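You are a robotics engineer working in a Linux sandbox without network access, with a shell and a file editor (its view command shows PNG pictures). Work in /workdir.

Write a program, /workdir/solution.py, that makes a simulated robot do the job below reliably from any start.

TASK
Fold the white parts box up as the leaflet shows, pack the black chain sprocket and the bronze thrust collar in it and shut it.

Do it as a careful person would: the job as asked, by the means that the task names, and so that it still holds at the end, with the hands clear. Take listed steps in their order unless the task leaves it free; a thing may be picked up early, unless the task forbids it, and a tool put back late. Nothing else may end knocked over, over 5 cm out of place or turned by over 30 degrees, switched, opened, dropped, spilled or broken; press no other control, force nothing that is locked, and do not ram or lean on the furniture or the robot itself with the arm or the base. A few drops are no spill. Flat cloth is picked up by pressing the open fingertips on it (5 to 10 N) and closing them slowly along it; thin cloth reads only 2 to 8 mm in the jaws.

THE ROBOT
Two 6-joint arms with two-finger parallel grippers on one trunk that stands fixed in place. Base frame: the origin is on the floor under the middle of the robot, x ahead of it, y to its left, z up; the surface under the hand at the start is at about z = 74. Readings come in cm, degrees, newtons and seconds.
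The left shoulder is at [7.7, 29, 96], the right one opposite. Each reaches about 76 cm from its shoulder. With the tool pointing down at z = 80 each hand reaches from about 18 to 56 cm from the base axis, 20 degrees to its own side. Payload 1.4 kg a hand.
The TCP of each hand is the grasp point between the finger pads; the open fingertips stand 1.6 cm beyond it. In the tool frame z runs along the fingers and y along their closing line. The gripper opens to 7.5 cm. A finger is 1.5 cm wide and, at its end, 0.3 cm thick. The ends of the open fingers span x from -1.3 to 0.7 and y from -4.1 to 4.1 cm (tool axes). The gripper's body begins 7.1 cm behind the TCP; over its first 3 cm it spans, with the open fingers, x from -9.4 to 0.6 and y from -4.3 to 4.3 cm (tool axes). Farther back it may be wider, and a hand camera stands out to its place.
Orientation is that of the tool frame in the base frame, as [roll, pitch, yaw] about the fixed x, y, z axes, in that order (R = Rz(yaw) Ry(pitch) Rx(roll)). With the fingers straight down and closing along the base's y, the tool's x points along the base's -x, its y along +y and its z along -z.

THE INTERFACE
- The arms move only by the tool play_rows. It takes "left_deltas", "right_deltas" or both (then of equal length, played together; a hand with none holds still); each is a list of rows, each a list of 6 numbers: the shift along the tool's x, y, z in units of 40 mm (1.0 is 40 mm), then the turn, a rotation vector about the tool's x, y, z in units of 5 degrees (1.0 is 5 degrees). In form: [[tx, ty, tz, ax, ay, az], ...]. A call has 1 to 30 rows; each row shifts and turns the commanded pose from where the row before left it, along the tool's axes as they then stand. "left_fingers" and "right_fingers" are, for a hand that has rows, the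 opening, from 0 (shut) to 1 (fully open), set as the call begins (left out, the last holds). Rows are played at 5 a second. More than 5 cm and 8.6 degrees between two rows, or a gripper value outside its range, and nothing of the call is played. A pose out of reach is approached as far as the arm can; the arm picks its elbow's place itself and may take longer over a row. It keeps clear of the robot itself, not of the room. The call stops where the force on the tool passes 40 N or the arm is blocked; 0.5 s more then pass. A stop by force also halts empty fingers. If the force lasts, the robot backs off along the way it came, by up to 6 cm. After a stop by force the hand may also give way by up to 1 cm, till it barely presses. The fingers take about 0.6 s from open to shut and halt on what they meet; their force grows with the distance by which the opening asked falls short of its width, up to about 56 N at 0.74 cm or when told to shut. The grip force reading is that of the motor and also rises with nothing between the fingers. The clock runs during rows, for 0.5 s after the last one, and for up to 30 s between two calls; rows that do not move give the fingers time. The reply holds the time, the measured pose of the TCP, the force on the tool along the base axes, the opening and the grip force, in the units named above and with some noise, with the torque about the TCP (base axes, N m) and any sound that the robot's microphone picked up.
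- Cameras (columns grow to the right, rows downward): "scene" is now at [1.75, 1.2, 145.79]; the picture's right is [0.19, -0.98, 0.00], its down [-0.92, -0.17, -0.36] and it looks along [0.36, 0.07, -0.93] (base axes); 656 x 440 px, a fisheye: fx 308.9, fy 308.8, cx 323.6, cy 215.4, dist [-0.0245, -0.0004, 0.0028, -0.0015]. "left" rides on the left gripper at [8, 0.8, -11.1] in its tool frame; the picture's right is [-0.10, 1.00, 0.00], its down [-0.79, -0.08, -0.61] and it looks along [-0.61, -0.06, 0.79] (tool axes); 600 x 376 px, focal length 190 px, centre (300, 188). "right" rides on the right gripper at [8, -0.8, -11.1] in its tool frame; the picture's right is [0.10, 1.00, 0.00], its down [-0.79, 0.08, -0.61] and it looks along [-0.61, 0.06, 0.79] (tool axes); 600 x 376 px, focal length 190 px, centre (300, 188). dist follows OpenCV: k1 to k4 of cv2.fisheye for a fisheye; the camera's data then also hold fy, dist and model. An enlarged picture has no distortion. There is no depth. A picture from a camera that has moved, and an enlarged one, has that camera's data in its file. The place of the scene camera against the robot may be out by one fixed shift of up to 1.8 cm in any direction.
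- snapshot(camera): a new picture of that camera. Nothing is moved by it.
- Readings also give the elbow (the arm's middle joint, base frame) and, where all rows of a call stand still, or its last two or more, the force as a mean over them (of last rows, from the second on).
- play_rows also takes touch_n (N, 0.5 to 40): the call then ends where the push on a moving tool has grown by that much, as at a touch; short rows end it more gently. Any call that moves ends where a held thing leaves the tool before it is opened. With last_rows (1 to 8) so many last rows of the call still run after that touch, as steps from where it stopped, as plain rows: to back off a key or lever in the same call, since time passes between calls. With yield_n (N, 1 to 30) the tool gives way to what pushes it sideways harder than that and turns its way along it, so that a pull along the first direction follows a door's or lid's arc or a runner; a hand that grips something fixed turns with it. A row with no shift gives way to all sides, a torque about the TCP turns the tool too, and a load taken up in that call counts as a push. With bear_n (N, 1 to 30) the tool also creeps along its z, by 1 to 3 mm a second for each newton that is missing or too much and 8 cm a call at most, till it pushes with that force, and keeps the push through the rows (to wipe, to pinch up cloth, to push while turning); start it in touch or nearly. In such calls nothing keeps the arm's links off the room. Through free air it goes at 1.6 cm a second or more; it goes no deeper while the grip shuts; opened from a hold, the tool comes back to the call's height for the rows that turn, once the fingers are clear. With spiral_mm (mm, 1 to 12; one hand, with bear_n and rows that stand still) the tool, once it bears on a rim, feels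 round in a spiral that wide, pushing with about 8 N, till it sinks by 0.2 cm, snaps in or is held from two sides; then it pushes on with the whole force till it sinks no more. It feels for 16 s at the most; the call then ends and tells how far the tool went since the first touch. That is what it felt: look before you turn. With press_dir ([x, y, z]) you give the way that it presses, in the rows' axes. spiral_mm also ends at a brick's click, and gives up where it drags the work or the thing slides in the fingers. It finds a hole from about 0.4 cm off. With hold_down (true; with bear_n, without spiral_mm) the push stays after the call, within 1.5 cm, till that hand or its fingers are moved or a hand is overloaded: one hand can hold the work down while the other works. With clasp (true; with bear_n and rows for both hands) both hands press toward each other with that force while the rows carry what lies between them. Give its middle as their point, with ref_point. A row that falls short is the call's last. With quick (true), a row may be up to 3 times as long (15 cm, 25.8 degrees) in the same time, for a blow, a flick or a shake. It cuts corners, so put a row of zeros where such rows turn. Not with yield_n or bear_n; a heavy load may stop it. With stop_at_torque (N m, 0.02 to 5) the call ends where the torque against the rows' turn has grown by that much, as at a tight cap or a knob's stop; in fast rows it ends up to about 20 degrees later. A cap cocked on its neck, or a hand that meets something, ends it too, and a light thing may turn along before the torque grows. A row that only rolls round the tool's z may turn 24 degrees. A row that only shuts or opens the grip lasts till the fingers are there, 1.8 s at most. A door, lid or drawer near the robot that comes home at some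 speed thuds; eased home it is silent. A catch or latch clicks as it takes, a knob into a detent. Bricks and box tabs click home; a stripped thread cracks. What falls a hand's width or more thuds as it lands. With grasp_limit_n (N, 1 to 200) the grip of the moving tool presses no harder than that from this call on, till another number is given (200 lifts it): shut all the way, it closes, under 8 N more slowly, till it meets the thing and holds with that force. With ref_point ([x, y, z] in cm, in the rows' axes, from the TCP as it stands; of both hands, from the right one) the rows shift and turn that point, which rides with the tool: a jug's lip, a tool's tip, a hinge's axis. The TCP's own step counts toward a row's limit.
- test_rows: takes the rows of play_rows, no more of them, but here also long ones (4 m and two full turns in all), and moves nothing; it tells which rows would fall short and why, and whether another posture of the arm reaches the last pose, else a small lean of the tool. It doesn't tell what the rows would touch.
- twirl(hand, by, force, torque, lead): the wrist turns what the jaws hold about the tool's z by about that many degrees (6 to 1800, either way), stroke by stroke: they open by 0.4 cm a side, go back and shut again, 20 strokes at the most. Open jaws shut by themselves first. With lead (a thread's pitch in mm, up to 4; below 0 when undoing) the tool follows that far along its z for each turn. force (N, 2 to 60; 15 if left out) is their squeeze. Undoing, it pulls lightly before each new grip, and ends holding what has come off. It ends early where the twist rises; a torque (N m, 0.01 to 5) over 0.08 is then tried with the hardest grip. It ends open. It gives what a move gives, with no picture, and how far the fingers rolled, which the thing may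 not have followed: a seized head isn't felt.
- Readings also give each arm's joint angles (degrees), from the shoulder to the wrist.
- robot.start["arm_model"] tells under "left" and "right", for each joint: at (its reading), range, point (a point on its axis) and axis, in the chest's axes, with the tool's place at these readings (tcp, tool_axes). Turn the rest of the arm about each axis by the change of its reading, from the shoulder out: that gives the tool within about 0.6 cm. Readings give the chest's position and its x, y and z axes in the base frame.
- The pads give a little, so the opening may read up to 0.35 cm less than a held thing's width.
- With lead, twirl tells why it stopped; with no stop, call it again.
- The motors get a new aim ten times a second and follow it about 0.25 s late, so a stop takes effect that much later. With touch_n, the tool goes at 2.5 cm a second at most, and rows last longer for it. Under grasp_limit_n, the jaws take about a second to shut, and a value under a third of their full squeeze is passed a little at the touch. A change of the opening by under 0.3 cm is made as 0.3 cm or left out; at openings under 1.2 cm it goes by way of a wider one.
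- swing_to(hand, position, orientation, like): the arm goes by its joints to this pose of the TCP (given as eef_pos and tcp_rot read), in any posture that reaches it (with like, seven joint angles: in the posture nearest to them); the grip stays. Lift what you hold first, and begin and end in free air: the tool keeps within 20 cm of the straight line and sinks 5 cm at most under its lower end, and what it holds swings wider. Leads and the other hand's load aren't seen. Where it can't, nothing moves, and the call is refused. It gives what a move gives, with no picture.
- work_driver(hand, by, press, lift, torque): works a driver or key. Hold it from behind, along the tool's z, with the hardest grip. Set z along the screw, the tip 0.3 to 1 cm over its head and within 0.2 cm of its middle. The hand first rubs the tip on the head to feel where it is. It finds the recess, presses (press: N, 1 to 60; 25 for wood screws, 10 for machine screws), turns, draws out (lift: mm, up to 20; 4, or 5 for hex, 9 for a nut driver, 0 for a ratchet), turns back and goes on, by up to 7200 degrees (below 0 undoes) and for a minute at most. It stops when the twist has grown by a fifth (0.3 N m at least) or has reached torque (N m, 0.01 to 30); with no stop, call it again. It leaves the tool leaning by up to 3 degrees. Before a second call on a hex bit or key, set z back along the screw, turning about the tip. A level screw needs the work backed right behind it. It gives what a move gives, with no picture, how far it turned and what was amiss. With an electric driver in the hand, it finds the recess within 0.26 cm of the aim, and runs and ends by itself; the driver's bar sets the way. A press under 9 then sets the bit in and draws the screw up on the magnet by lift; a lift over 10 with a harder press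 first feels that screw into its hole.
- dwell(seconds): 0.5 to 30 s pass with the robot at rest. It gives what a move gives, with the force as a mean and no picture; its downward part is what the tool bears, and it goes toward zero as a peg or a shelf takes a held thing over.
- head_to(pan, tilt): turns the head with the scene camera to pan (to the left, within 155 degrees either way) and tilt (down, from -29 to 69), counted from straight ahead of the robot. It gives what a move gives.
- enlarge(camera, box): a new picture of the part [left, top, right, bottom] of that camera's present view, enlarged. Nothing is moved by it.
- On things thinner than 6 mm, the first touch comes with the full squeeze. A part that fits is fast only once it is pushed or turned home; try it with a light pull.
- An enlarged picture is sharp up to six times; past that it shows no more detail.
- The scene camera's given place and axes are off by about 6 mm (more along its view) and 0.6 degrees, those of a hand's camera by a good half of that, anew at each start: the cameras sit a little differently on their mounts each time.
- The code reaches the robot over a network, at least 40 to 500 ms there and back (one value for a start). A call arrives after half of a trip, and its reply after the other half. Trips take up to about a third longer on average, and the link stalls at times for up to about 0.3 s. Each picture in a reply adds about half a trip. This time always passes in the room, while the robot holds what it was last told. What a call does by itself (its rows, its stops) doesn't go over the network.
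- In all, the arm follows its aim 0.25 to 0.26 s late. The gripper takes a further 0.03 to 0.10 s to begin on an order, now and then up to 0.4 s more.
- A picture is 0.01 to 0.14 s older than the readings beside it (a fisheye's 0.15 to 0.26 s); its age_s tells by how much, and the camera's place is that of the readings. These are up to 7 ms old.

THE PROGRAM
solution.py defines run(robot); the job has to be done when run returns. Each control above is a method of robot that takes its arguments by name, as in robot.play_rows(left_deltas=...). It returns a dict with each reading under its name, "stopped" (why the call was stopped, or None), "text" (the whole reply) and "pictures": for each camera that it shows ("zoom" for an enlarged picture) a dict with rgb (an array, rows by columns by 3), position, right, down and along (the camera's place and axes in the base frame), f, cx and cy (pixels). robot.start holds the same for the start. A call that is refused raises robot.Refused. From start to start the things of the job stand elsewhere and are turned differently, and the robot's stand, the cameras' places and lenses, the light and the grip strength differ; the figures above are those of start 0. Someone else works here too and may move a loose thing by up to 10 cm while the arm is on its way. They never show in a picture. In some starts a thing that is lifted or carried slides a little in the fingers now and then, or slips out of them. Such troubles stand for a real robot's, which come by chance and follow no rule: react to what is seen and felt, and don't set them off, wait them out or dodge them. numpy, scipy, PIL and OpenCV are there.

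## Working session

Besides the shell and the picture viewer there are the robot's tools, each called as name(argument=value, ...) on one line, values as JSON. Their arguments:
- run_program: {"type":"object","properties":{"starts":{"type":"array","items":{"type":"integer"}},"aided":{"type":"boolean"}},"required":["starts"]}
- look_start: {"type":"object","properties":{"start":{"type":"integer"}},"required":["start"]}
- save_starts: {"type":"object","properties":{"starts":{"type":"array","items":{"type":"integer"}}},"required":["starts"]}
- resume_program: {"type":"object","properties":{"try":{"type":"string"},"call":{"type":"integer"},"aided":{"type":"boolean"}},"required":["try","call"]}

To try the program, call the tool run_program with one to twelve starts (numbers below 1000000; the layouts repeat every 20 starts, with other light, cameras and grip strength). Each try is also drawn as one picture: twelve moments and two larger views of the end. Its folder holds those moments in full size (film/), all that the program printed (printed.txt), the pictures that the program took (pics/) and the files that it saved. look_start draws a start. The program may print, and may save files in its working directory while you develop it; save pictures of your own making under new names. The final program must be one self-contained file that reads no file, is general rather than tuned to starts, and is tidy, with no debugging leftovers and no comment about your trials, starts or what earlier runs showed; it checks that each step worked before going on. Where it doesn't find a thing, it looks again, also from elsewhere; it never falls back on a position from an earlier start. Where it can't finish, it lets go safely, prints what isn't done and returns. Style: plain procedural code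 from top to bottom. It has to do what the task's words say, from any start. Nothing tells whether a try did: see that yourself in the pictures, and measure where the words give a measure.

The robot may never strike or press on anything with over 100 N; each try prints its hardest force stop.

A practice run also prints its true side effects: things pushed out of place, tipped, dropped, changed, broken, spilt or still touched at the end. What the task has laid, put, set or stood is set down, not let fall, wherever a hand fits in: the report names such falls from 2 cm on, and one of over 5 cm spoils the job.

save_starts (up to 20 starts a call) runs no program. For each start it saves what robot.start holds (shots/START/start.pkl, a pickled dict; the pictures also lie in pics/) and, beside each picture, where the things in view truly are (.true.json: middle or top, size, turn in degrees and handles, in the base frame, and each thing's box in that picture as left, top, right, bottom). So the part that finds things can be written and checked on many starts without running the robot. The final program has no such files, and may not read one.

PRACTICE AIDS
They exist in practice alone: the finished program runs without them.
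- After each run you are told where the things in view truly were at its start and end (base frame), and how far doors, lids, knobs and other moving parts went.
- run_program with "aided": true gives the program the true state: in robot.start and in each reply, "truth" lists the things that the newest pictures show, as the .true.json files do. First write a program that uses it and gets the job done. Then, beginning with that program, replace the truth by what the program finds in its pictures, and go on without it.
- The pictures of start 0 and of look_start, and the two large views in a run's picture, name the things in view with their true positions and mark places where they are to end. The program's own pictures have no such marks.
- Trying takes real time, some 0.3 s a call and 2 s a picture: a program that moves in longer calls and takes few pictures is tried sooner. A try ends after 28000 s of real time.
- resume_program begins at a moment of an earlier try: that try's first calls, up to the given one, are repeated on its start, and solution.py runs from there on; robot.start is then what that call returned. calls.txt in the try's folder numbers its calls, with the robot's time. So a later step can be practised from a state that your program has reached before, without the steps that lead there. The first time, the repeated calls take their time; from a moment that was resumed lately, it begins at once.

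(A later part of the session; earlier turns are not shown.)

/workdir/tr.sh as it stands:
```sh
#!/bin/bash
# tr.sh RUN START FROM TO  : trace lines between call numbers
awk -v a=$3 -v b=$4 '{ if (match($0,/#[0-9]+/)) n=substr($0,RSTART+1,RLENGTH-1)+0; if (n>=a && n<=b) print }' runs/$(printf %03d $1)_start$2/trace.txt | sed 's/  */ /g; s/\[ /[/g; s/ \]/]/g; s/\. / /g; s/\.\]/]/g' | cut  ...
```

```bash
cd /workdir && ls runs/049_start0 runs/049_start5; for x in "0 99 106" "0 134 141" "11 100 107" "12 128 135" "12 146 152" "18 120 127"; do set -- $x; echo "--- start $1"; ./tr.sh 49 $1 $2 $3 190; done
```

```text
runs/049_start0:
calls.txt
ck_0.pkl
ck_1.pkl
ck_2.pkl
ck_3.pkl
ck_4.pkl
ck_5.pkl
ck_6.pkl
ck_7.pkl
film.png
printed.txt
scenes.pkl
solution.py
trace.txt

runs/049_start5:
calls.txt
ck_0.pkl
ck_1.pkl
film.png
printed.txt
solution.py
trace.txt
--- start 0
 look 14 #99 l ok=True 108/0.92 dpose [0.7 0.2] -0.1 {} 1.5s inner=22 s+=10 B[36.9, 24.3, 74.2],7,0
#100 pin:2 l [9.9 0 1.1] d [0.1 0 0.1] F [1 -1 2] op 7.49 g 0 inner=22 s+=10 B[36.9, 24.3, 74.2],7,0
#101 pin:3 l [9.9 0 0.1] d [-0.4 0.2 -0] F [-5 -0 27] op 7.45 g 0 inner=22 s+=10 B[36.9, 24.3, 74.2],7,0
#102 prise:7 l [9.6 0 0.1] d [-0.2 0.1 0] F [5 -1 22] op 6.88 g 10 inner=22 s+=10 B[37.0, 24.3, 74.1],7,0
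#103 prise:10 l [9.6 0 0.5] d [-0.2 0.2 0] F [4 0 20] op 6.80 g 7 inner=22 s+=18 B[37.0, 24.3, 74.1],7,0
 >> stopped in row 9 (left hand): the force on the tool passed its limit at 40 N (the readings are from after the stop); the commanded pose is now the measured one
#104 prise:12 l [8.9 0.2 2.2] d [0 0 0] F [-1 -1 0] op 5.87 g 0 STOP inner=22 s+=21 B[36.5, 24.2, 74.1],7,0
PRINT #104 the left hand stopped short: stopped in row 9 (left hand): the force on the tool passed its limit at 40 N (the readings are from after the stop); the commanded pose is now the mea
#105 let_go:10 l [8.9 0.2 2.2] d [0.6 -0.1 0.6] F [1 1 3] op 7.45 g 0 inner=22 s+=21 B[36.5, 24.2, 74.1],7,0
#106 let_go:11 l [6.7 0.2 5.6] d [-0.4 0.1 -0.3] F [4 0 -2] op 7.49 g 0 inner=22 s+=21 B[36.4, 24.2, 74.2],7,0
--- start 0
 look 18 #134 l ok=True 93/0.92 dpose [0.7 0.2] 0.7 {} 1.4s inner=22 s+=40 B[34.9, 24.2, 74.2],6,0
#135 pin:2 l [8.7 0 1.2] d [0 0.1 0.1] F [0 1 2] op 7.49 g 0 inner=22 s+=40 B[34.9, 24.2, 74.2],6,0
#136 pin:3 l [8.7 0 0.2] d [-0.5 0.4 -0.1] F [-0 2 29] op 7.49 g 0 inner=22 s+=40 B[34.9, 24.2, 74.1],6,0
#137 prise:7 l [8.4 0 0.2] d [-0.9 0.4 0.1] F [2 1 21] op 5.65 g 3 inner=22 s+=58 B[34.9, 24.2, 74.1],6,0
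#138 prise:10 l [8.8 0 0.5] d [-2.6 0.4 -0.2] F [2 -0 23] op 3.28 g 2 inner=22 s+=85 B[34.9, 24.2, 74.1],6,0
 >> stopped in row 9 (left hand): the force on the tool passed its limit at 41 N (the readings are from after the stop); the commanded pose is now the measured one
#139 prise:12 l [6.4 0.3 1.5] d [0 0 0] F [-2 1 -0] op 2.34 g 1 STOP inner=22 s+=114 B[34.6, 24.1, 74.2],7,0
PRINT #139 the left hand stopped short: stopped in row 9 (left hand): the force on the tool passed its limit at 41 N (the readings are from after the stop); the commanded pose is now the mea
#140 let_go:10 l [6.4 0.3 1.5] d [0.7 -0 0.7] F [2 0 4] op 4.82 g 0 inner=22 s+=90 B[34.5, 24.1, 74.1],7,0
#141 let_go:11 l [4.1 0.3 4.8] d [-1.2 0.2 -0.6] F [3 1 -2] op 4.86 g 0 inner=22 s+=63 B[30.6, 24.1, 74.2],3,0
--- start 11
 look 14 #100 l ok=True 156/0.95 dpose [-1.5 0.3] 1.1 {} 1.5s inner=21 B[37.2, 17.9, 74.2],-14,0
#101 pin:2 l [9.9 -0 1] d [0.3 -0.1 0.3] F [1 -1 2] op 7.50 g 0 inner=21 B[37.2, 17.9, 74.2],-14,0
#102 pin:3 l [9.9 -0 -0] d [-0.4 -0 -0.1] F [-2 -2 25] op 7.46 g 0 inner=21 B[37.2, 17.9, 74.2],-14,0
#103 prise:7 l [9.6 -0 -0] d [0.8 -0 -0.1] F [3 -1 18] op 5.40 g 3 inner=21 B[37.4, 17.9, 74.1],-14,0
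#104 prise:10 l [10.1 -0 0.5] d [0 -0.1 -0.3] F [8 -0 18] op 5.24 g 7 inner=21 s+=8 B[37.4, 17.9, 74.1],-14,0
 >> stopped in row 9 (left hand): the force on the tool passed its limit at 40 N (the readings are from after the stop); the commanded pose is now the measured one
#105 prise:12 l [8.2 0.1 1.5] d [0 0 0] F [-4 2 4] op 3.30 g 0 STOP inner=21 B[36.4, 18.1, 74.1],-13,0
PRINT #105 the left hand stopped short: stopped in row 9 (left hand): the force on the tool passed its limit at 40 N (the readings are from after the stop); the commanded pose is now the mea
#106 let_go:10 l [8.2 0.1 1.5] d [1.1 0.1 0.8] F [-0 3 7] op 5.80 g 0 inner=21 B[36.4, 18.1, 74.1],-13,0
#107 let_go:11 l [5.9 0.1 4.8] d [-0.4 -0.1 -0.7] F [3 2 -3] op 5.81 g 0 inner=21 B[35.6, 18.3, 74.2],-14,0
--- start 12
#128 prise:15 l [10.8 -0 5.3] d [0.5 -0.1 -0.2] F [-6 0 1] op 7.50 g 0 inner=19 s+=16 B[37.6, 26.4, 74.2],-29,0
== 250 #128 prise s+ l 172 inner=19 s+=16 B[37.6, 26.4, 74.2],-29,0
#129 rise:5 l [10.7 -0 8] d [0.9 0.1 0.1] F [-1 1 -2] op 7.50 g 0 inner=19 s+=16 B[37.6, 26.4, 74.2],-29,0
#130 travel:9 l [9.4 -0 10.1] d [0.5 0 0] F [-6 0 -2] op 7.50 g 0 inner=19 s+=16 B[37.6, 26.4, 74.2],-29,0
 look 17 #131 l ok=True 101/0.93 dpose [-0.5 -0.2] -0.2 {} 1.4s inner=19 s+=16 B[37.6, 26.4, 74.2],-29,0
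#132 pin:2 l [9.7 -0 1.2] d [0.3 -0.2 -0.1] F [-1 0 4] op 7.50 g 0 inner=19 s+=16 B[37.6, 26.4, 74.2],-29,0
 >> stopped in row 3 (left hand): the force on the tool passed its limit at 40 N (the readings are from after the stop); the commanded pose is now the measured one
#133 pin:3 l [9.5 -0.5 0.3] d [0 0 0] F [-0 -1 2] op 7.50 g 0 STOP inner=19 s+=16 B[37.6, 26.4, 74.1],-29,0
PRINT #133 the left hand stopped short: stopped in row 3 (left hand): the force on the tool passed its limit at 40 N (the readings are from after the stop); the commanded pose is now the mea
#134 let_go:10 l [9.5 -0.5 0.3] d [0 0 0] F [1 3 5] op 7.50 g 0 inner=19 s+=16 B[37.6, 26.4, 74.1],-29,0
#135 let_go:11 l [9.6 -0.5 4.3] d [0 -0 -0.3] F [-0 0 -2] op 7.50 g 0 inner=19 s+=16 B[37.6, 26.4, 74.2],-29,0
--- start 12
#146 pin:2 l [9.8 -0 1.2] d [-0.1 -0.1 0.2] F [-0 0 2] op 7.50 g 0 inner=19 s+=16 B[37.6, 26.4, 74.2],-29,0
#147 pin:3 l [9.8 -0 0.2] d [-0.9 -0.3 -0.3] F [3 -1 25] op 7.47 g 0 inner=19 s+=16 B[37.6, 26.4, 74.1],-29,0
#148 prise:7 l [9.5 -0 0.2] d [-0.5 -0.3 -0.2] F [6 1 19] op 7.40 g 12 inner=19 s+=17 B[37.6, 26.4, 74.1],-29,0
#149 prise:10 l [9.2 -0 0.6] d [-0.4 -0.4 -0.2] F [6 0 20] op 7.33 g 9 inner=19 s+=25 B[37.6, 26.4, 74.1],-29,0
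#150 prise:12 l [8.1 -0 2.5] d [-0.5 -0.4 -0.5] F [1 0 21] op 5.45 g 5 inner=19 s+=71 B[37.2, 26.6, 74.1],-29,0
 >> stopped in row 2 (left hand): the force on the tool passed its limit at 40 N (the readings are from after the stop); the commanded pose is now the measured one
#151 prise:13 l [8 -0.1 2.3] d [0 0 0] F [0 1 3] op 4.85 g 6 STOP inner=19 s+=63 B[36.5, 27.2, 74.1],-29,0
PRINT #151 the left hand stopped short: stopped in row 2 (left hand): the force on the tool passed its limit at 40 N (the readings are from after the stop); the commanded pose is now the mea
#152 let_go:10 l [8 -0.1 2.3] d [0.7 -0 1] F [3 -0 6] op 7.35 g 0 inner=19 s+=35 B[36.6, 27.1, 74.1],-29,0
--- start 18
 look 17 #120 l ok=True 148/0.99 dpose [0.3 0.3] -0.2 {} 0.3s inner=19 s-=75 B[35.8, 21.0, 74.2],-159,0
#121 pin:2 l [9.9 0 1] d [-0.2 0 -0.1] F [-1 -0 3] op 7.50 g 0 inner=19 s-=75 B[35.8, 21.0, 74.2],-159,0
#122 pin:3 l [9.9 0 -0] d [-0 -0.2 0.3] F [-2 -2 31] op 7.46 g 0 inner=19 s-=75 B[35.8, 21.0, 74.2],-159,0
#123 prise:7 l [9.7 0 -0] d [0.6 0.1 0.3] F [4 1 27] op 6.03 g 14 inner=19 s-=75 B[35.6, 20.9, 74.1],-159,0
#124 prise:10 l [10.1 0 0.5] d [0.2 0.2 0] F [8 -0 26] op 6.00 g 13 inner=19 s-=75 s+=7 B[35.6, 21.0, 74.1],-159,0
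 >> stopped in row 8 (left hand): the force on the tool passed its limit at 40 N (the readings are from after the stop); the commanded pose is now the measured one
#125 prise:12 l [9.7 -0 1.9] d [0 0 0] F [-4 3 2] op 5.42 g 0 STOP inner=19 s-=75 s+=12 B[35.8, 21.0, 74.1],-159,0
PRINT #125 the left hand stopped short: stopped in row 8 (left hand): the force on the tool passed its limit at 40 N (the readings are from after the stop); the commanded pose is now the mea
#126 let_go:10 l [9.7 -0 1.9] d [0.8 0 0.7] F [1 -1 5] op 7.47 g 0 inner=19 s-=75 s+=12 B[35.8, 21.0, 74.1],-159,0
#127 let_go:11 l [7.6 0.1 5.3] d [-0.1 -0 -0.2] F [0 -1 -2] op 7.50 g 0 inner=19 s-=75 s+=12 B[35.9, 21.0, 74.2],-159,0
```

```bash
cd /workdir && for x in "8 26 42" "19 20 75" "3 20 32"; do set -- $x; echo "--- start $1"; ./tr.sh 49 $1 $2 $3 150; done; grep -h "^room\|^mount" runs/049_start{19,5,8}/trace.txt
```

```text
--- start 8
#27 take:10 r [-13.1 -21.4 6] d [0 0.1 -0.3] F [1 -1 2] op 7.50 g 0 B[30.0, 4.0, 74.1],19,0
#29 take:10 r [-13.1 -21.3 2.5] d [-0.1 0.2 -0.1] F [1 -1 2] op 7.50 g 0 B[30.0, 4.0, 74.1],19,0
#30 steer:2 r [-13.1 -21.3 0.9] d [-0.1 0.3 -0.3] F [1 -0 2] op 7.50 g 0 B[30.0, 4.0, 74.1],19,0
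#31 steer:6 r [-13 -21.5 1.1] d [-0 0.1 0.1] F [-1 0 -3] op 7.50 g 0 B[30.0, 4.0, 74.1],19,0
#32 take:12 r [-13 -21.5 1.1] d [-0 0.1 0.1] F [-1 0 0] op 3.11 g 16 B[30.0, 4.0, 74.1],19,0
#33 take:16 r [-13 -21.5 1.1] d [0 0.1 0.1] F [-0 1 -3] op 3.80 g 0 B[30.0, 4.0, 74.1],19,0
#34 take:17 r [-13 -21.5 0.6] d [0.1 0.2 0.1] F [1 1 12] op 3.80 g 0 B[30.0, 4.0, 74.1],19,0
 >> stopped in row 1 (right hand): the force on the tool passed its limit at 40 N (the readings are from after the stop); the commanded pose is now th
#35 take:18 r [-12.8 -21.4 0.7] d [0 0 0] F [1 0 1] op 3.13 g 12 STOP B[30.0, 4.0, 74.1],19,0
PRINT #35 the right hand stopped short: stopped in row 1 (right hand): the force on the tool passed its limit at 40 N (the readings are from after the
#37 let_go:10 r [-12.8 -21.4 0.7] d [-0.2 0 -0.2] F [0 1 2] op 5.63 g 0 B[30.0, 4.0, 74.1],19,0
#38 let_go:11 r [-12.8 -21.4 4.7] d [0 0 0] F [-1 0 -3] op 5.63 g 0 B[30.0, 4.0, 74.1],19,0
#39 rise:5 r [-12.9 -21.4 9] d [0.6 -0 0.2] F [0 1 -2] op 5.63 g 0 B[30.0, 4.0, 74.1],19,0
#40 park:3 r [-16.9 -40.2 23.5] d [-0.1 0.1 0] F [0 0 -2] op 5.63 g 0 B[30.0, 4.0, 74.1],19,0
== 88 #41 let_go B[30.0, 4.0, 74.1],19,0
--- start 19
#20 calibrate:6 r [-5.5 -3.3 10] d [-0.1 -0.1 -0.2] F [3 4 -1] op 7.50 g 0 B[33.8, 5.4, 74.1],-4,0
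 look 7 #21 r ok=True 220/0.98 dpose [1.9 -0.5] -0.7 {} 0.3s B[33.8, 5.4, 74.1],-4,0
#22 calibrate:6 r [-6 -8.4 8] d [0.1 0 0] F [-4 -5 0] op 7.50 g 0 B[33.8, 5.4, 74.1],-4,0
 look 8 #23 r ok=True 151/1.00 dpose [1.9 -0.5] -0.7 {} 0.1s B[33.8, 5.4, 74.1],-4,0
#24 park:3 r [-3.8 -45.5 23.6] d [-0.1 -0.2 0.1] F [4 -1 2] op 7.50 g 0 B[33.8, 5.4, 74.1],-4,0
room 20.0 -45.0 [59.25 22 74] 22.538074 [-0.06 -1 0] [array([60.92, -14.41]), array([49.34, -15.8])] [[60.6, -13.6], [48.9, -15.0]]
mount [0.02 -0.1 -0.21] [-0.08 0.3 0.22] [0.36 -1.3 -0.32 -4.05 1.88 6.94]
mount [-0.05 0.11 0.08] [0.22 0.05 0.24] [-0.99 -1.41 -0.26 -2.79 0.42 0.04]
#25 travel:9 r [15.3 -19.5 9] d [-1.1 0.2 0.1] F [-7 -3 -1] op 7.50 g 0 B[33.8, 5.4, 74.1],-4,0
#27 take:10 r [16.8 -19.7 6] d [-0.1 -0.1 0.3] F [-8 -3 1] op 7.50 g 0 B[33.8, 5.4, 74.1],-4,0
#29 take:10 r [16.9 -19.8 2.5] d [-0 0.2 0.3] F [0 0 2] op 7.50 g 0 B[33.8, 5.4, 74.1],-4,0
#30 steer:2 r [16.9 -19.8 0.9] d [0.1 0.2 0.3] F [1 0 2] op 7.50 g 0 B[33.8, 5.4, 74.1],-4,0
#31 steer:6 r [16.9 -19.9 0.8] d [-0.2 0 -0.1] F [5 2 -1] op 7.50 g 0 B[33.8, 5.4, 74.1],-4,0
#32 take:12 r [16.9 -19.9 0.8] d [-0.2 -0 -0.2] F [6 2 -1] op 3.14 g 16 B[33.8, 5.4, 74.1],-4,0
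#33 take:16 r [16.9 -19.9 0.8] d [-0.3 0.1 -0.2] F [1 1 0] op 3.85 g 0 B[33.8, 5.4, 74.1],-4,0
#34 take:17 r [16.9 -19.9 0.3] d [-0.2 -0 0.2] F [-7 -1 5] op 3.85 g 0 B[33.8, 5.4, 74.1],-4,0
#35 take:18 r [16.9 -19.9 0.3] d [-0.2 -0 0.2] F [-9 -3 6] op 3.11 g 45 B[33.8, 5.4, 74.1],-4,0
#36 convey:4 r [16.9 -19.9 1.8] d [-0 0 -0.6] F [-2 -1 -5] op 3.11 g 45 B[33.8, 5.4, 74.1],-4,0
#37 convey:4 r [16.9 -19.8 2.7] d [-0.4 -0 -1.2] F [1 -0 -5] op 3.11 g 45 B[33.8, 5.4, 74.1],-4,0
#38 convey:4 r [17.3 -35.6 2.7] d [-0.4 -0.4 -1] F [8 -1 -3] op 3.11 g 46 B[33.8, 5.4, 74.1],-4,0
#39 convey:4 r [17.3 -35.6 2] d [-0.3 -0.4 -0.5] F [-1 0 0] op 3.11 g 45 B[33.8, 5.4, 74.1],-4,0
#40 steer:2 r [17.3 -35.6 1.6] d [-0.1 -0.4 -0.2] F [0 0 1] op 3.11 g 46 B[33.8, 5.4, 74.1],-4,0
#41 steer:6 r [17.3 -35.4 1.7] d [-0.3 -0.3 -0.3] F [-9 -1 -1] op 3.11 g 45 B[33.8, 5.4, 74.1],-4,0
#42 convey:4 r [17.3 -35.4 0.6] d [-0.4 -0.2 -0.1] F [1 -1 8] op 3.11 g 45 B[33.8, 5.4, 74.1],-4,0
#43 set_down:5 r [17.3 -35.4 0.6] d [-0.4 0.3 -0.1] F [-0 -0 4] op 4.31 g 1 B[33.8, 5.4, 74.1],-4,0
#44 set_down:7 r [17.3 -35.4 9.1] d [-0.2 0.3 -0.5] F [0 -0 -3] op 4.31 g 0 B[33.8, 5.4, 74.1],-4,0
#45 travel:9 r [26.7 -17.2 9] d [-0.1 0.8 0.6] F [-7 -3 0] op 7.50 g 0 B[33.8, 5.4, 74.1],-4,0
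#47 take:10 r [27.9 -17.6 6] d [-0.1 0.2 0.4] F [-8 -3 -1] op 7.50 g 0 B[33.8, 5.4, 74.1],-4,0
PRINT #48 a part isn't where it was; trying again
#50 let_go:10 r [27.9 -17.5 6] d [0.1 0.2 0.4] F [-7 -2 1] op 7.50 g 0 B[33.8, 5.4, 74.1],-4,0
#51 let_go:11 r [27.1 -17.8 7.8] d [0 0.1 -0.5] F [9 4 -1] op 7.50 g 0 B[33.8, 5.4, 74.1],-4,0
#52 rise:5 r [27.1 -17.8 9] d [0 0.1 -0.8] F [0 -0 -2] op 7.50 g 0 B[33.8, 5.4, 74.1],-4,0
#53 park:3 r [-4 -43 23.6] d [-0.1 0 0.3] F [3 1 1] op 7.50 g 0 B[33.8, 5.4, 74.1],-4,0
== 106 #54 let_go B[33.8, 5.4, 74.1],-4,0
 look 9 #56 s ok=True 304/0.95 dpose [1.9 -0.5] -0.7 {} 0.5s B[33.8, 5.4, 74.1],-4,0
#59 travel:9 r [34.3 -17.4 9] d [-0.3 0.7 0.4] F [-6 -1 0] op 7.50 g 0 B[33.8, 5.4, 74.1],-4,0
#61 take:10 r [34.1 -17.8 6] d [0 -0.2 0.5] F [-0 1 2] op 7.50 g 0 B[33.8, 5.4, 74.1],-4,0
#63 take:10 r [34 -18 2.5] d [0.1 -0.1 0.5] F [0 1 2] op 7.50 g 0 B[33.8, 5.4, 74.1],-4,0
#64 steer:2 r [34 -18 1] d [0.1 -0.1 0.6] F [-0 0 3] op 7.50 g 0 B[33.8, 5.4, 74.1],-4,0
#65 steer:6 r [33.9 -17.9 0.6] d [0.2 0 0.8] F [1 -1 2] op 7.50 g 0 B[33.8, 5.4, 74.1],-4,0
#66 take:12 r [33.9 -17.9 0.6] d [0.1 0.3 0.5] F [-4 -3 3] op 0.11 g 0 B[33.8, 5.4, 74.1],-4,0
#67 take:16 r [33.9 -17.9 0.6] d [0.1 0.2 0.4] F [-3 -2 2] op 3.60 g 0 B[33.8, 5.4, 74.1],-4,0
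#68 take:17 r [33.9 -17.9 0.1] d [-0.2 0.2 0.1] F [-0 -2 5] op 3.61 g 1 B[33.8, 5.4, 74.1],-4,0
#69 take:18 r [33.9 -17.9 0.1] d [-0.2 0.2 0.1] F [-1 -2 7] op 0.00 g 26 B[33.8, 5.4, 74.1],-4,0
#70 convey:4 r [33.9 -17.9 1.6] d [-0.5 0.2 -1.3] F [1 -1 -3] op 0.00 g 26 B[33.8, 5.4, 74.1],-4,0
PRINT #70 the part isn't in the fingers; trying again
#72 let_go:10 r [33.9 -17.9 1.6] d [-0.6 0.2 -1.2] F [0 -1 -2] op 2.50 g 0 B[33.8, 5.4, 74.1],-4,0
#73 let_go:11 r [31.5 -18.7 4.7] d [-0.3 0.3 -0.7] F [8 1 -1] op 2.50 g 0 B[33.8, 5.4, 74.1],-4,0
#74 rise:5 r [31.5 -18.7 9] d [0.2 0.4 0] F [-1 -1 -2] op 2.50 g 0 B[33.8, 5.4, 74.1],-4,0
#75 park:3 r [-4 -43 23.6] d [-0 -0.1 0.2] F [4 -1 2] op 2.50 g 0 B[33.8, 5.4, 74.1],-4,0
--- start 3
#20 calibrate:6 r [-10.2 -9.3 10] d [-0.1 0 -0.2] F [5 3 -1] op 7.51 g 0 B[38.8, 12.5, 74.1],9,0
 look 7 #21 r ok=True 175/0.76 dpose [-0.4 0.5] 1.5 {} 0.5s B[38.8, 12.5, 74.1],9,0
#22 calibrate:6 r [-12.1 -14.1 8] d [0.1 -0 0.2] F [-6 -4 0] op 7.51 g 0 B[38.8, 12.5, 74.1],9,0
 look 8 #23 r ok=True 96/0.83 dpose [-0.5 0.6] 1.5 {} 0.3s B[38.8, 12.5, 74.1],9,0
#24 park:3 r [-20.2 -49.5 23.6] d [0 -0.2 0.1] F [2 -0 0] op 7.51 g 0 B[38.8, 12.5, 74.1],9,0
room 20.5 -39.0 [59.5 21.25 74] 22.75 [-0 -1 0] [array([25.88, -0.85]), array([42.88, -20.32])] [[24.8, -1.0], [42.0, -20.7]]
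mount [0.06 0.22 0.17] [-0.11 0.08 -0.13] [-1.72 -0.99 0.24 1.67 -0.6 -0.73]
mount [-0.04 0.35 0.36] [0.2 -0.14 -0.2] [1.38 -1.6 0.35 -1 1.55 2.73]
#25 travel:9 r [-1.6 -33.6 9] d [-0.2 -0 -0] F [-6 -1 1] op 7.51 g 0 B[38.8, 12.5, 74.1],9,0
#27 take:10 r [-2.4 -33.8 6] d [0 -0 0.2] F [0 -0 3] op 7.51 g 0 B[38.8, 12.5, 74.1],9,0
PRINT #28 a part isn't where it was; trying again
#30 let_go:10 r [-2.4 -33.8 6] d [0.1 -0.1 0.2] F [0 0 2] op 7.51 g 0 B[38.8, 12.5, 74.1],9,0
#31 let_go:11 r [-2.4 -33.8 8] d [-0 -0.1 -0.3] F [-0 0 -3] op 7.51 g 0 B[38.8, 12.5, 74.1],9,0
#32 rise:5 r [-2.4 -33.8 9] d [-0 -0.1 -0.4] F [-0 1 -3] op 7.51 g 0 B[38.8, 12.5, 74.1],9,0
room 20.0 -45.0 [59.25 22.   74.  ] 22.538074 [-0.06 -1.    0.  ] [array([ 60.92, -14.41]), array([ 49.34, -15.8 ])] [[60.6, -13.6], [48.9, -15.0]]
mount [ 0.02 -0.1  -0.21] [-0.08  0.3   0.22] [ 0.36 -1.3  -0.32 -4.05  1.88  6.94]
mount [-0.05  0.11  0.08] [0.22 0.05 0.24] [-0.99 -1.41 -0.26 -2.79  0.42  0.04]
room 18.0 -34.5 [60.5 34.5 74. ] 22.506096 [-0.02 -1.    0.  ] [array([40.11,  1.15]), array([29.99, -0.85])] [[41.0, 1.5], [30.7, -0.3]]
mount [-0.09 -0.28  0.69] [-0.26 -0.02 -0.03] [ 0.06  0.88 -0.02 -0.3  -0.41 -0.28]
mount [-0.36 -0.29  0.78] [ 0.11 -0.1   0.32] [ 0.05 -1.91  0.57  0.07 -0.01 -1.17]
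room 20.0 -39.0 [53.   28.25 74.  ] 22.471016 [ 0.15 -0.99  0.  ] [array([55.67, -3.44]), array([ 24.72, -20.16])] [[55.1, -3.4], [24.6, -20.1]]
mount [-0.45  0.01 -0.03] [-0.21 -0.03  0.17] [ 0.18 -1.13  0.36  2.3   1.86 -1.22]
mount [-0.27  0.47  0.24] [ 0.13 -0.3  -0.07] [ 0.34 -1.2   0.45  1.43  0.57  1.25]
```

```bash
cd /workdir && ./tr.sh 49 5 0 110 160 | grep -v "rise\|park\|let_go:" | head -110
```

```text
 look 0 #4 s ok=True 272/0.96 dpose [-0.4 -0.2] -0.4 {} 0.9s B[38.7, 28.8, 74.1],0,0
#7 calibrate:6 l [-7.3 2.3 13] d [-0.3 0 -0.3] F [0 -1 1] op 7.50 g 0 B[38.7, 28.8, 74.1],0,0
 look 1 #8 l ok=True 244/1.00 dpose [3.3 -0.3] -2.8 {} 1.0s B[38.7, 28.8, 74.1],0,0
VISION RESET
#9 calibrate:6 l [-4.3 5.4 10] d [0 0.2 0.3] F [3 1 -0] op 7.50 g 0 B[38.7, 28.8, 74.1],0,0
 look 2 #10 l ok=False 0/0.00 dpose [-0.4 -0.2] 0.1 {} 1.6s B[38.7, 28.8, 74.1],0,0
VISION RESET
#11 calibrate:6 l [-8.3 -0.6 10] d [-0.1 0.1 -0.1] F [-3 -2 -0] op 7.50 g 0 B[38.7, 28.8, 74.1],0,0
 look 3 #12 l ok=False 0/0.00 dpose [-0.4 -0.2] -0.0 {} 0.3s B[38.7, 28.8, 74.1],0,0
VISION RESET
#13 calibrate:6 l [-9.3 4.3 8] d [-0 0.1 -0] F [-4 -0 0] op 7.50 g 0 B[38.7, 28.8, 74.1],0,0
 look 4 #14 l ok=False 0/0.00 dpose [-0.5 -0.1] -0.1 {} 0.7s B[38.7, 28.8, 74.1],0,0
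VISION RESET
#16 calibrate:6 r [-7.3 -29.7 13] d [-0.2 0.2 -0] F [-4 -4 -0] op 7.50 g 0 B[38.7, 28.8, 74.1],0,0
 look 5 #17 r ok=True 144/0.79 dpose [-0.3 -0.1] 0.3 {} 2.4s B[38.7, 28.8, 74.1],0,0
#18 calibrate:6 r [-4.6 -32.7 10] d [-0.2 -0 -0.3] F [4 3 -0] op 7.50 g 0 B[38.7, 28.8, 74.1],0,0
 look 6 #19 r ok=True 36/0.72 dpose [-0.3 -0.1] 0.2 {} 0.7s B[38.7, 28.8, 74.1],0,0
#20 calibrate:6 r [-8.5 -26.7 10] d [0.1 -0.1 -0.3] F [5 3 -1] op 7.50 g 0 B[38.7, 28.8, 74.1],0,0
 look 7 #21 r ok=False 0/0.00 dpose [-0.3 -0.1] 0.2 {} 1.3s B[38.7, 28.8, 74.1],0,0
VISION RESET
#22 calibrate:6 r [-9.4 -31.8 8] d [-0 0.2 0.2] F [-4 -4 -0] op 7.50 g 0 B[38.7, 28.8, 74.1],0,0
 look 8 #23 r ok=False 0/0.00 dpose [-0.3 -0] 0.0 {} 0.6s B[38.7, 28.8, 74.1],0,0
VISION RESET
room 18.0 -34.5 [60.5 34.5 74] 22.506096 [-0.02 -1 0] [array([40.11, 1.15]), array([29.99, -0.85])] [[41.0, 1.5], [30.7, -0.3]]
mount [-0.09 -0.28 0.69] [-0.26 -0.02 -0.03] [0.06 0.88 -0.02 -0.3 -0.41 -0.28]
mount [-0.36 -0.29 0.78] [0.11 -0.1 0.32] [0.05 -1.91 0.57 0.07 -0.01 -1.17]
#25 travel:9 r [-8.3 -29.5 9] d [-0.1 0.2 0] F [-4 -5 1] op 7.50 g 0 B[38.7, 28.8, 74.1],0,0
#27 take:10 r [-7.7 -29.5 6] d [0.3 -0.1 0.1] F [0 0 2] op 7.50 g 0 B[38.7, 28.8, 74.1],0,0
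#29 take:10 r [-7.6 -29.4 2.5] d [0.3 -0.2 0.1] F [-1 1 2] op 7.50 g 0 B[38.7, 28.8, 74.1],0,0
#30 steer:2 r [-7.6 -29.4 0.9] d [0.3 0 0.1] F [-0 -0 3] op 7.50 g 0 B[38.7, 28.8, 74.1],0,0
#31 steer:6 r [-7.8 -29.4 0.9] d [-0.1 0.1 -0.1] F [3 3 -1] op 7.50 g 0 B[38.7, 28.8, 74.1],0,0
#32 take:12 r [-7.8 -29.4 0.9] d [-0.1 0.1 -0.1] F [3 3 -1] op 5.07 g 15 B[38.7, 28.8, 74.1],0,0
#33 take:14 r [-7.8 -29.4 1.4] d [-0.2 -0.1 -0.3] F [1 -0 -3] op 5.88 g 0 B[38.7, 28.8, 74.1],0,0
#34 take:15 r [-7.8 -29.4 1.4] d [-0.2 0 -0.1] F [-0 -2 0] op 3.11 g 14 B[38.7, 28.8, 74.1],0,0
#35 take:16 r [-7.8 -29.4 0.9] d [-0.1 0.1 0] F [0 -1 6] op 3.81 g 0 B[38.7, 28.8, 74.1],0,0
#36 take:17 r [-7.8 -29.4 0.4] d [-0.1 0.1 0.5] F [1 1 9] op 3.81 g 0 B[38.7, 28.8, 74.1],0,0
#37 take:18 r [-7.8 -29.4 0.4] d [-0.1 0.1 0.5] F [0 1 9] op 3.08 g 45 B[38.7, 28.8, 74.1],0,0
#38 convey:4 r [-7.8 -29.4 1.9] d [-0.3 -0.1 -0.8] F [1 1 -4] op 3.08 g 44 B[38.7, 28.8, 74.1],0,0
#39 convey:4 r [-7.6 -29.4 2.7] d [0 -0.5 -0.8] F [-0 -0 -4] op 3.08 g 45 B[38.7, 28.8, 74.1],0,0
#40 convey:4 r [-9.2 -57.2 2.7] d [-0 -0.6 -0.2] F [4 1 -3] op 3.08 g 45 B[38.7, 28.8, 74.1],0,0
#41 convey:4 r [-9.2 -57.2 2] d [-0.2 -0.6 -0.2] F [-0 0 1] op 3.08 g 45 B[38.7, 28.8, 74.1],0,0
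#42 steer:2 r [-9.2 -57.2 1.6] d [-0 -0.6 -0.1] F [0 0 1] op 3.08 g 46 B[38.7, 28.8, 74.1],0,0
#43 steer:6 r [-9.2 -56.8 1.7] d [-0.1 -0.1 -0.1] F [-2 -1 -1] op 3.08 g 46 B[38.7, 28.8, 74.1],0,0
#44 convey:4 r [-9.2 -56.8 0.6] d [-0.1 -0.1 0.2] F [0 -1 11] op 3.08 g 46 B[38.7, 28.8, 74.1],0,0
#45 set_down:5 r [-9.2 -56.8 0.6] d [-0.1 -0.4 0.3] F [-1 -1 10] op 4.28 g 0 B[38.7, 28.8, 74.1],0,0
#46 set_down:7 r [-9.2 -56.8 9.1] d [-0 -0.3 0.1] F [-0 -1 -2] op 4.28 g 0 B[38.7, 28.8, 74.1],0,0
#47 travel:9 r [1.8 -27.5 9] d [-0 0.1 0.2] F [-7 -7 -1] op 7.50 g 0 B[38.7, 28.8, 74.1],0,0
#49 take:10 r [2.5 -27.7 6] d [0.6 -0.2 0.3] F [-0 1 1] op 7.50 g 0 B[38.7, 28.8, 74.1],0,0
#51 take:10 r [2.7 -27.5 2.5] d [0.6 -0.3 0.3] F [-0 -0 3] op 7.50 g 0 B[38.7, 28.8, 74.1],0,0
#52 steer:2 r [2.7 -27.5 0.9] d [0.6 -0.3 0.4] F [0 1 3] op 7.50 g 0 B[38.7, 28.8, 74.1],0,0
#53 steer:6 r [2.4 -27.3 0.7] d [0.2 -0 0.1] F [6 6 -1] op 7.50 g 0 B[38.7, 28.8, 74.1],0,0
#54 take:12 r [2.4 -27.3 0.7] d [0.2 0 -0.1] F [5 5 0] op 5.26 g 10 B[38.7, 28.8, 74.1],0,0
#55 take:14 r [2.4 -27.3 1.2] d [-0.1 -0.2 -0.5] F [3 2 -2] op 6.08 g 0 B[38.7, 28.8, 74.1],0,0
#56 take:15 r [2.4 -27.3 1.2] d [-0.2 -0.2 0] F [-2 -2 0] op 2.72 g 13 B[38.7, 28.8, 74.1],0,0
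#57 take:16 r [2.4 -27.3 0.7] d [-0 -0 0.2] F [1 0 4] op 3.61 g 0 B[38.7, 28.8, 74.1],0,0
#58 take:17 r [2.4 -27.3 0.2] d [0 -0 0.7] F [3 1 9] op 3.61 g 0 B[38.7, 28.8, 74.1],0,0
#59 take:18 r [2.4 -27.3 0.2] d [-0 0 0.6] F [0 -0 9] op 2.66 g 46 B[38.7, 28.8, 74.1],0,0
#60 convey:4 r [2.4 -27.3 1.7] d [0.2 0.1 0.1] F [0 0 -2] op 2.66 g 46 B[38.7, 28.8, 74.1],0,0
#61 convey:4 r [2.7 -27.5 2.7] d [0.1 -0.4 -0.4] F [-1 -1 -2] op 2.74 g 0 B[38.7, 28.8, 74.1],0,0
 >> stopped in row 1 (right hand): the held thing left the tool; the commanded pose is now the measured one
#62 convey:4 r [3.2 -28.1 2.6] d [0 0 0] F [0 2 0] op 0.00 g 9 STOP B[38.7, 28.8, 74.1],0,0
PRINT #62 the right hand stopped short: stopped in row 1 (right hand): the held thing left the tool; the commanded pose is now the measured one; trying again
== 117 #68 let_go B[38.7, 28.8, 74.1],0,0
 look 9 #70 s ok=True 269/0.93 dpose [-0.4 -0.1] -0.4 {} 0.5s B[38.7, 28.8, 74.1],0,0
#73 travel:9 r [2.3 -28.2 9] d [-0.2 0.4 0.1] F [-5 -6 -0] op 7.48 g 0 B[38.7, 28.8, 74.1],0,0
#75 take:10 r [3 -28.1 6] d [0.3 -0.3 0.3] F [-1 -1 3] op 7.48 g 0 B[38.7, 28.8, 74.1],0,0
#77 take:10 r [3.2 -28.1 2.5] d [0.4 -0 0.3] F [1 1 3] op 7.48 g 0 B[38.7, 28.8, 74.1],0,0
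#78 steer:2 r [3.2 -28.1 0.9] d [0.5 -0 0.4] F [-0 0 1] op 7.48 g 0 B[38.7, 28.8, 74.1],0,0
#79 steer:6 r [2.9 -28 0.7] d [-0.1 -0.1 -0.2] F [3 2 -0] op 7.48 g 0 B[38.7, 28.8, 74.1],0,0
#80 take:12 r [2.9 -28 0.7] d [0 0 -0.2] F [4 4 -0] op 5.26 g 12 B[38.7, 28.8, 74.1],0,0
#81 take:14 r [2.9 -28 1.2] d [-0.2 -0.2 -0.5] F [0 -1 -3] op 6.08 g 0 B[38.7, 28.8, 74.1],0,0
#82 take:15 r [2.9 -28 1.2] d [-0.1 -0 -0.2] F [5 3 1] op 2.74 g 13 B[38.7, 28.8, 74.1],0,0
 >> stopped in row 2 (right hand): the force on the tool passed its limit at 40 N (the readings are from after the stop); the commanded pose is now the measured
#83 take:16 r [2.8 -28.1 0.8] d [0 0 0] F [-0 -1 1] op 3.64 g 0 STOP B[38.7, 28.8, 74.1],0,0
PRINT #83 the right hand stopped short: stopped in row 2 (right hand): the force on the tool passed its limit at 40 N (the readings are from after the stop); th
== 148 #89 let_go B[38.7, 28.8, 74.1],0,0
 look 10 #91 s ok=True 269/0.93 dpose [-0.4 -0.2] -0.4 {} 0.5s B[38.7, 28.8, 74.1],0,0
#94 travel:9 r [2.3 -28.2 9] d [-0.1 0.6 0] F [-6 -6 0] op 7.50 g 0 B[38.7, 28.8, 74.1],0,0
#96 take:10 r [3 -28.1 6] d [0.2 -0 0.4] F [-1 0 2] op 7.50 g 0 B[38.7, 28.8, 74.1],0,0
#98 take:10 r [3.1 -28 2.5] d [0.2 0.1 0.3] F [-0 1 2] op 7.50 g 0 B[38.7, 28.8, 74.1],0,0
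#99 steer:2 r [3.1 -28 0.9] d [0.3 0.1 0.5] F [-0 0 2] op 7.50 g 0 B[38.7, 28.8, 74.1],0,0
#100 steer:6 r [2.9 -28.1 0.7] d [-0.1 0.2 0.1] F [6 5 -1] op 7.50 g 0 B[38.7, 28.8, 74.1],0,0
#101 take:12 r [2.9 -28.1 0.7] d [-0.1 0.2 -0.2] F [1 2 -1] op 5.26 g 17 B[38.7, 28.8, 74.1],0,0
#102 take:14 r [2.9 -28.1 1.2] d [-0.3 0 -0.1] F [1 1 -2] op 6.05 g 0 B[38.7, 28.8, 74.1],0,0
#103 take:15 r [2.9 -28.1 1.2] d [-0.2 0.1 0.1] F [4 4 -1] op 2.72 g 13 B[38.7, 28.8, 74.1],0,0
#104 take:16 r [2.9 -28.1 0.7] d [0.1 0.4 0.6] F [-1 -1 2] op 3.61 g 0 B[38.7, 28.8, 74.1],0,0
#105 take:17 r [2.9 -28.1 0.2] d [0.1 0.4 0.7] F [-1 -1 8] op 3.61 g 0 B[38.7, 28.8, 74.1],0,0
#106 take:18 r [2.9 -28.1 0.2] d [0.2 0.4 0.7] F [1 1 9] op 2.66 g 46 B[38.7, 28.8, 74.1],0,0
#107 convey:4 r [2.9 -28.1 1.7] d [-0.1 0.1 -0.3] F [-0 -1 -2] op 2.66 g 46 B[38.7, 28.8, 74.1],0,0
#108 convey:4 r [3.1 -28 2.7] d [0.4 -0.4 -0.4] F [3 2 -3] op 2.66 g 46 B[38.7, 28.8, 74.1],0,0
#109 convey:4 r [12 -50.1 2.7] d [-0.1 -0.7 0.1] F [-6 -1 -1] op 2.66 g 46 B[38.7, 28.8, 74.1],0,0
#110 convey:4 r [12 -50.1 2] d [0.3 -0.6 0.3] F [0 0 1] op 2.66 g 46 B[38.7, 28.8, 74.1],0,0
```

```bash
cd /workdir && for s in 0 1 3 4 6 8 11 12 14 18; do echo "--- $s"; grep -E "^==|PRINT|RESET" runs/049_start$s/trace.txt | awk '/CHECKPOINT 7/{exit} {print}' | sed -E 's/^== ([0-9]+) #[0-9]+ /\1:/; s/ (inner|front|s-|s\+)=.*B\[/ B[/; s/, 74\.[0-9]\]//; s/,[0-9]+$//' | awk '{ if ($0 ~ /drag|carry/) printf "%s%s ", $1, $NF=="" ? "" : "("$(NF-1) $NF")"; else if ($0 ~ /PRINT/) printf "[%s] ", substr($0,7,40); else if ($0 ~ /CHECKPOINT/) printf "|"; else printf "%s%s ", $1, $2 } END {print ""}' | cut -c1-900; done
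```

```text
--- 0
|123:drag(B[37.6,23.8,7) 149:priseinner |178:prises+ [#104 the left hand stopped short: stoppe] 203:let_goB[36.4, 232:prises+ 246:bends+ [#139 the left hand stopped short: stoppe] 268:let_goB[30.6, 298:press_overs+ |317:carry(B[37.7,32.7,-29) 340:prises- 362:prises- 384:prises- |403:carry(B[34.7,8.7,-5) 453:fold_earB[34.7, |497:fold_earB[34.7, |546:fold_earB[34.8, |590:fold_earB[34.7, 
--- 1
|124:drag(B[38.8,20.3,-2) 150:priseinner |179:prises+ 202:prises+ 227:prises+ 251:prises+ 276:prises+ 300:prises+ 324:prises+ 347:prises+ 370:prises+ 393:press_overs+ |411:carry(B[39.2,11.0,18) 434:prises- 454:prises- 478:bends- |529:fold_earB[39.7, |548:carry(B[35.8,1.6,2) 601:fold_earB[35.8, |649:fold_earB[35.7, |695:fold_earB[35.7, 
--- 3
[#28 a part isn't where it was; trying ag] 63:let_goB[38.8, |147:drag(B[38.9,14.1,10) 174:priseinner |203:prises+ 227:prises+ 251:prises+ 274:prises+ 286:bends+ 308:prises+ |325:carry(B[38.9,11.6,20) 349:prises- 370:prises- 391:prises- 412:press_overs- 433:press_overs- |484:fold_earB[39.3, |503:carry(B[36.3,6.0,4) 556:fold_earB[36.2, |606:fold_earB[36.2, |652:fold_earB[36.2, 
--- 4
|123:drag(B[35.0,20.9,-13) 149:priseinner |177:prises+ 200:prises+ 222:press_overs+ |237:carry(B[38.3,15.3,17) 260:prises- 281:prises- 302:prises- 324:press_overs- 345:press_overs- |365:carry(B[31.7,3.0,1) 415:fold_eartop=2 |457:fold_eartop=2 |505:fold_earB[31.7, |586:fold_earB[31.6, 
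--- 6
|130:drag(B[32.1,9.7,-5) 157:priseinner |187:prises+ 211:prises+ 235:prises+ 260:press_overs+ |275:carry(B[38.2,15.5,16) 300:prises- 323:prises- 344:prises- |367:carry(B[33.9,9.5,1) 418:fold_earB[33.9, |463:fold_earB[33.9, |514:fold_earB[33.8, |562:fold_earB[33.7, 
--- 8
[#35 the right hand stopped short: stoppe] 88:let_goB[30.0, |185:drag(B[35.3,8.3,25) 202:drag(B[37.8,5.3,25) 234:priseinner |254:drag(B[37.9,5.1,25) 284:prises+ 311:prises+ 337:prises+ |355:carry(B[37.9,8.9,16) 382:prises- 406:prises- 429:prises- |486:fold_earB[38.9, |506:carry(B[37.5,2.7,8) 566:fold_earB[37.5, |620:fold_earB[37.4, |670:fold_earB[37.3, 
--- 11
|150:drag(B[37.5,17.6,-14) 180:priseinner |214:prises+ [#105 the left hand stopped short: stoppe] 243:let_goB[35.6, 277:prises+ 304:prises+ 330:prises+ 357:prises+ 383:press_overs+ |403:carry(B[38.0,15.1,13) 430:prises- 453:prises- 477:prises- 500:press_overs- 524:press_overs- 548:press_overs- |579:carry(B[36.3,5.4,-3) 633:fold_earB[36.3, |654:carry(B[36.3,5.5,-2) 687:carry(B[36.2,5.5,-2) 714:carry(B[36.2,5.4,-1) [#311 the box doesn't stay within reach; ] 731:let_goB[36.2, 761:carry(B[35.0,7.8,-7) 816:fold_earB[35.0, |872:fold_earB[34.9, |922:fold_earB[34.9, 
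--- 12
|133:priseinner |149:drag(B[39.0,26.1,-27) 178:prises+ 202:prises+ 226:prises+ 250:prises+ [#133 the left hand stopped short: stoppe] 266:let_goB[37.6, [#151 the left hand stopped short: stoppe] 294:let_goB[36.3, VISIONRESET 310:drag(B[38.5,27.0,-29) 334:prises+ 356:press_overs+ |370:carry(B[39.0,26.8,-31) 393:prises- 414:prises- 434:prises- 455:press_overs- 476:press_overs- |495:carry(B[43.1,-2.9,-15) 547:fold_earB[43.1, |592:fold_earB[43.1, |640:fold_earB[43.0, |658:carry(B[37.7,0.3,-15) 714:fold_earB[37.7, 
--- 14
|127:drag(B[38.9,31.3,-40) 153:priseinner |180:prises+ 203:prises+ 226:bends+ |250:prises- 271:prises- 292:prises- |313:carry(B[36.3,0.4,-10) 366:fold_earB[36.3, |409:fold_earB[36.3, |457:fold_earB[36.3, |500:fold_earB[36.3, 
--- 18
|124:drag(B[36.9,22.2,-160) 151:priseinner |178:prises- 202:prises- 225:prises- |[#125 the left hand stopped short: stoppe] 252:let_goB[35.9, 280:prises+ 302:prises+ 325:press_overs+ |377:fold_earB[36.9, |425:fold_earB[36.9, |438:carry(B[35.3,8.8,176) 489:fold_earB[35.3, |534:fold_earB[35.3, 
```

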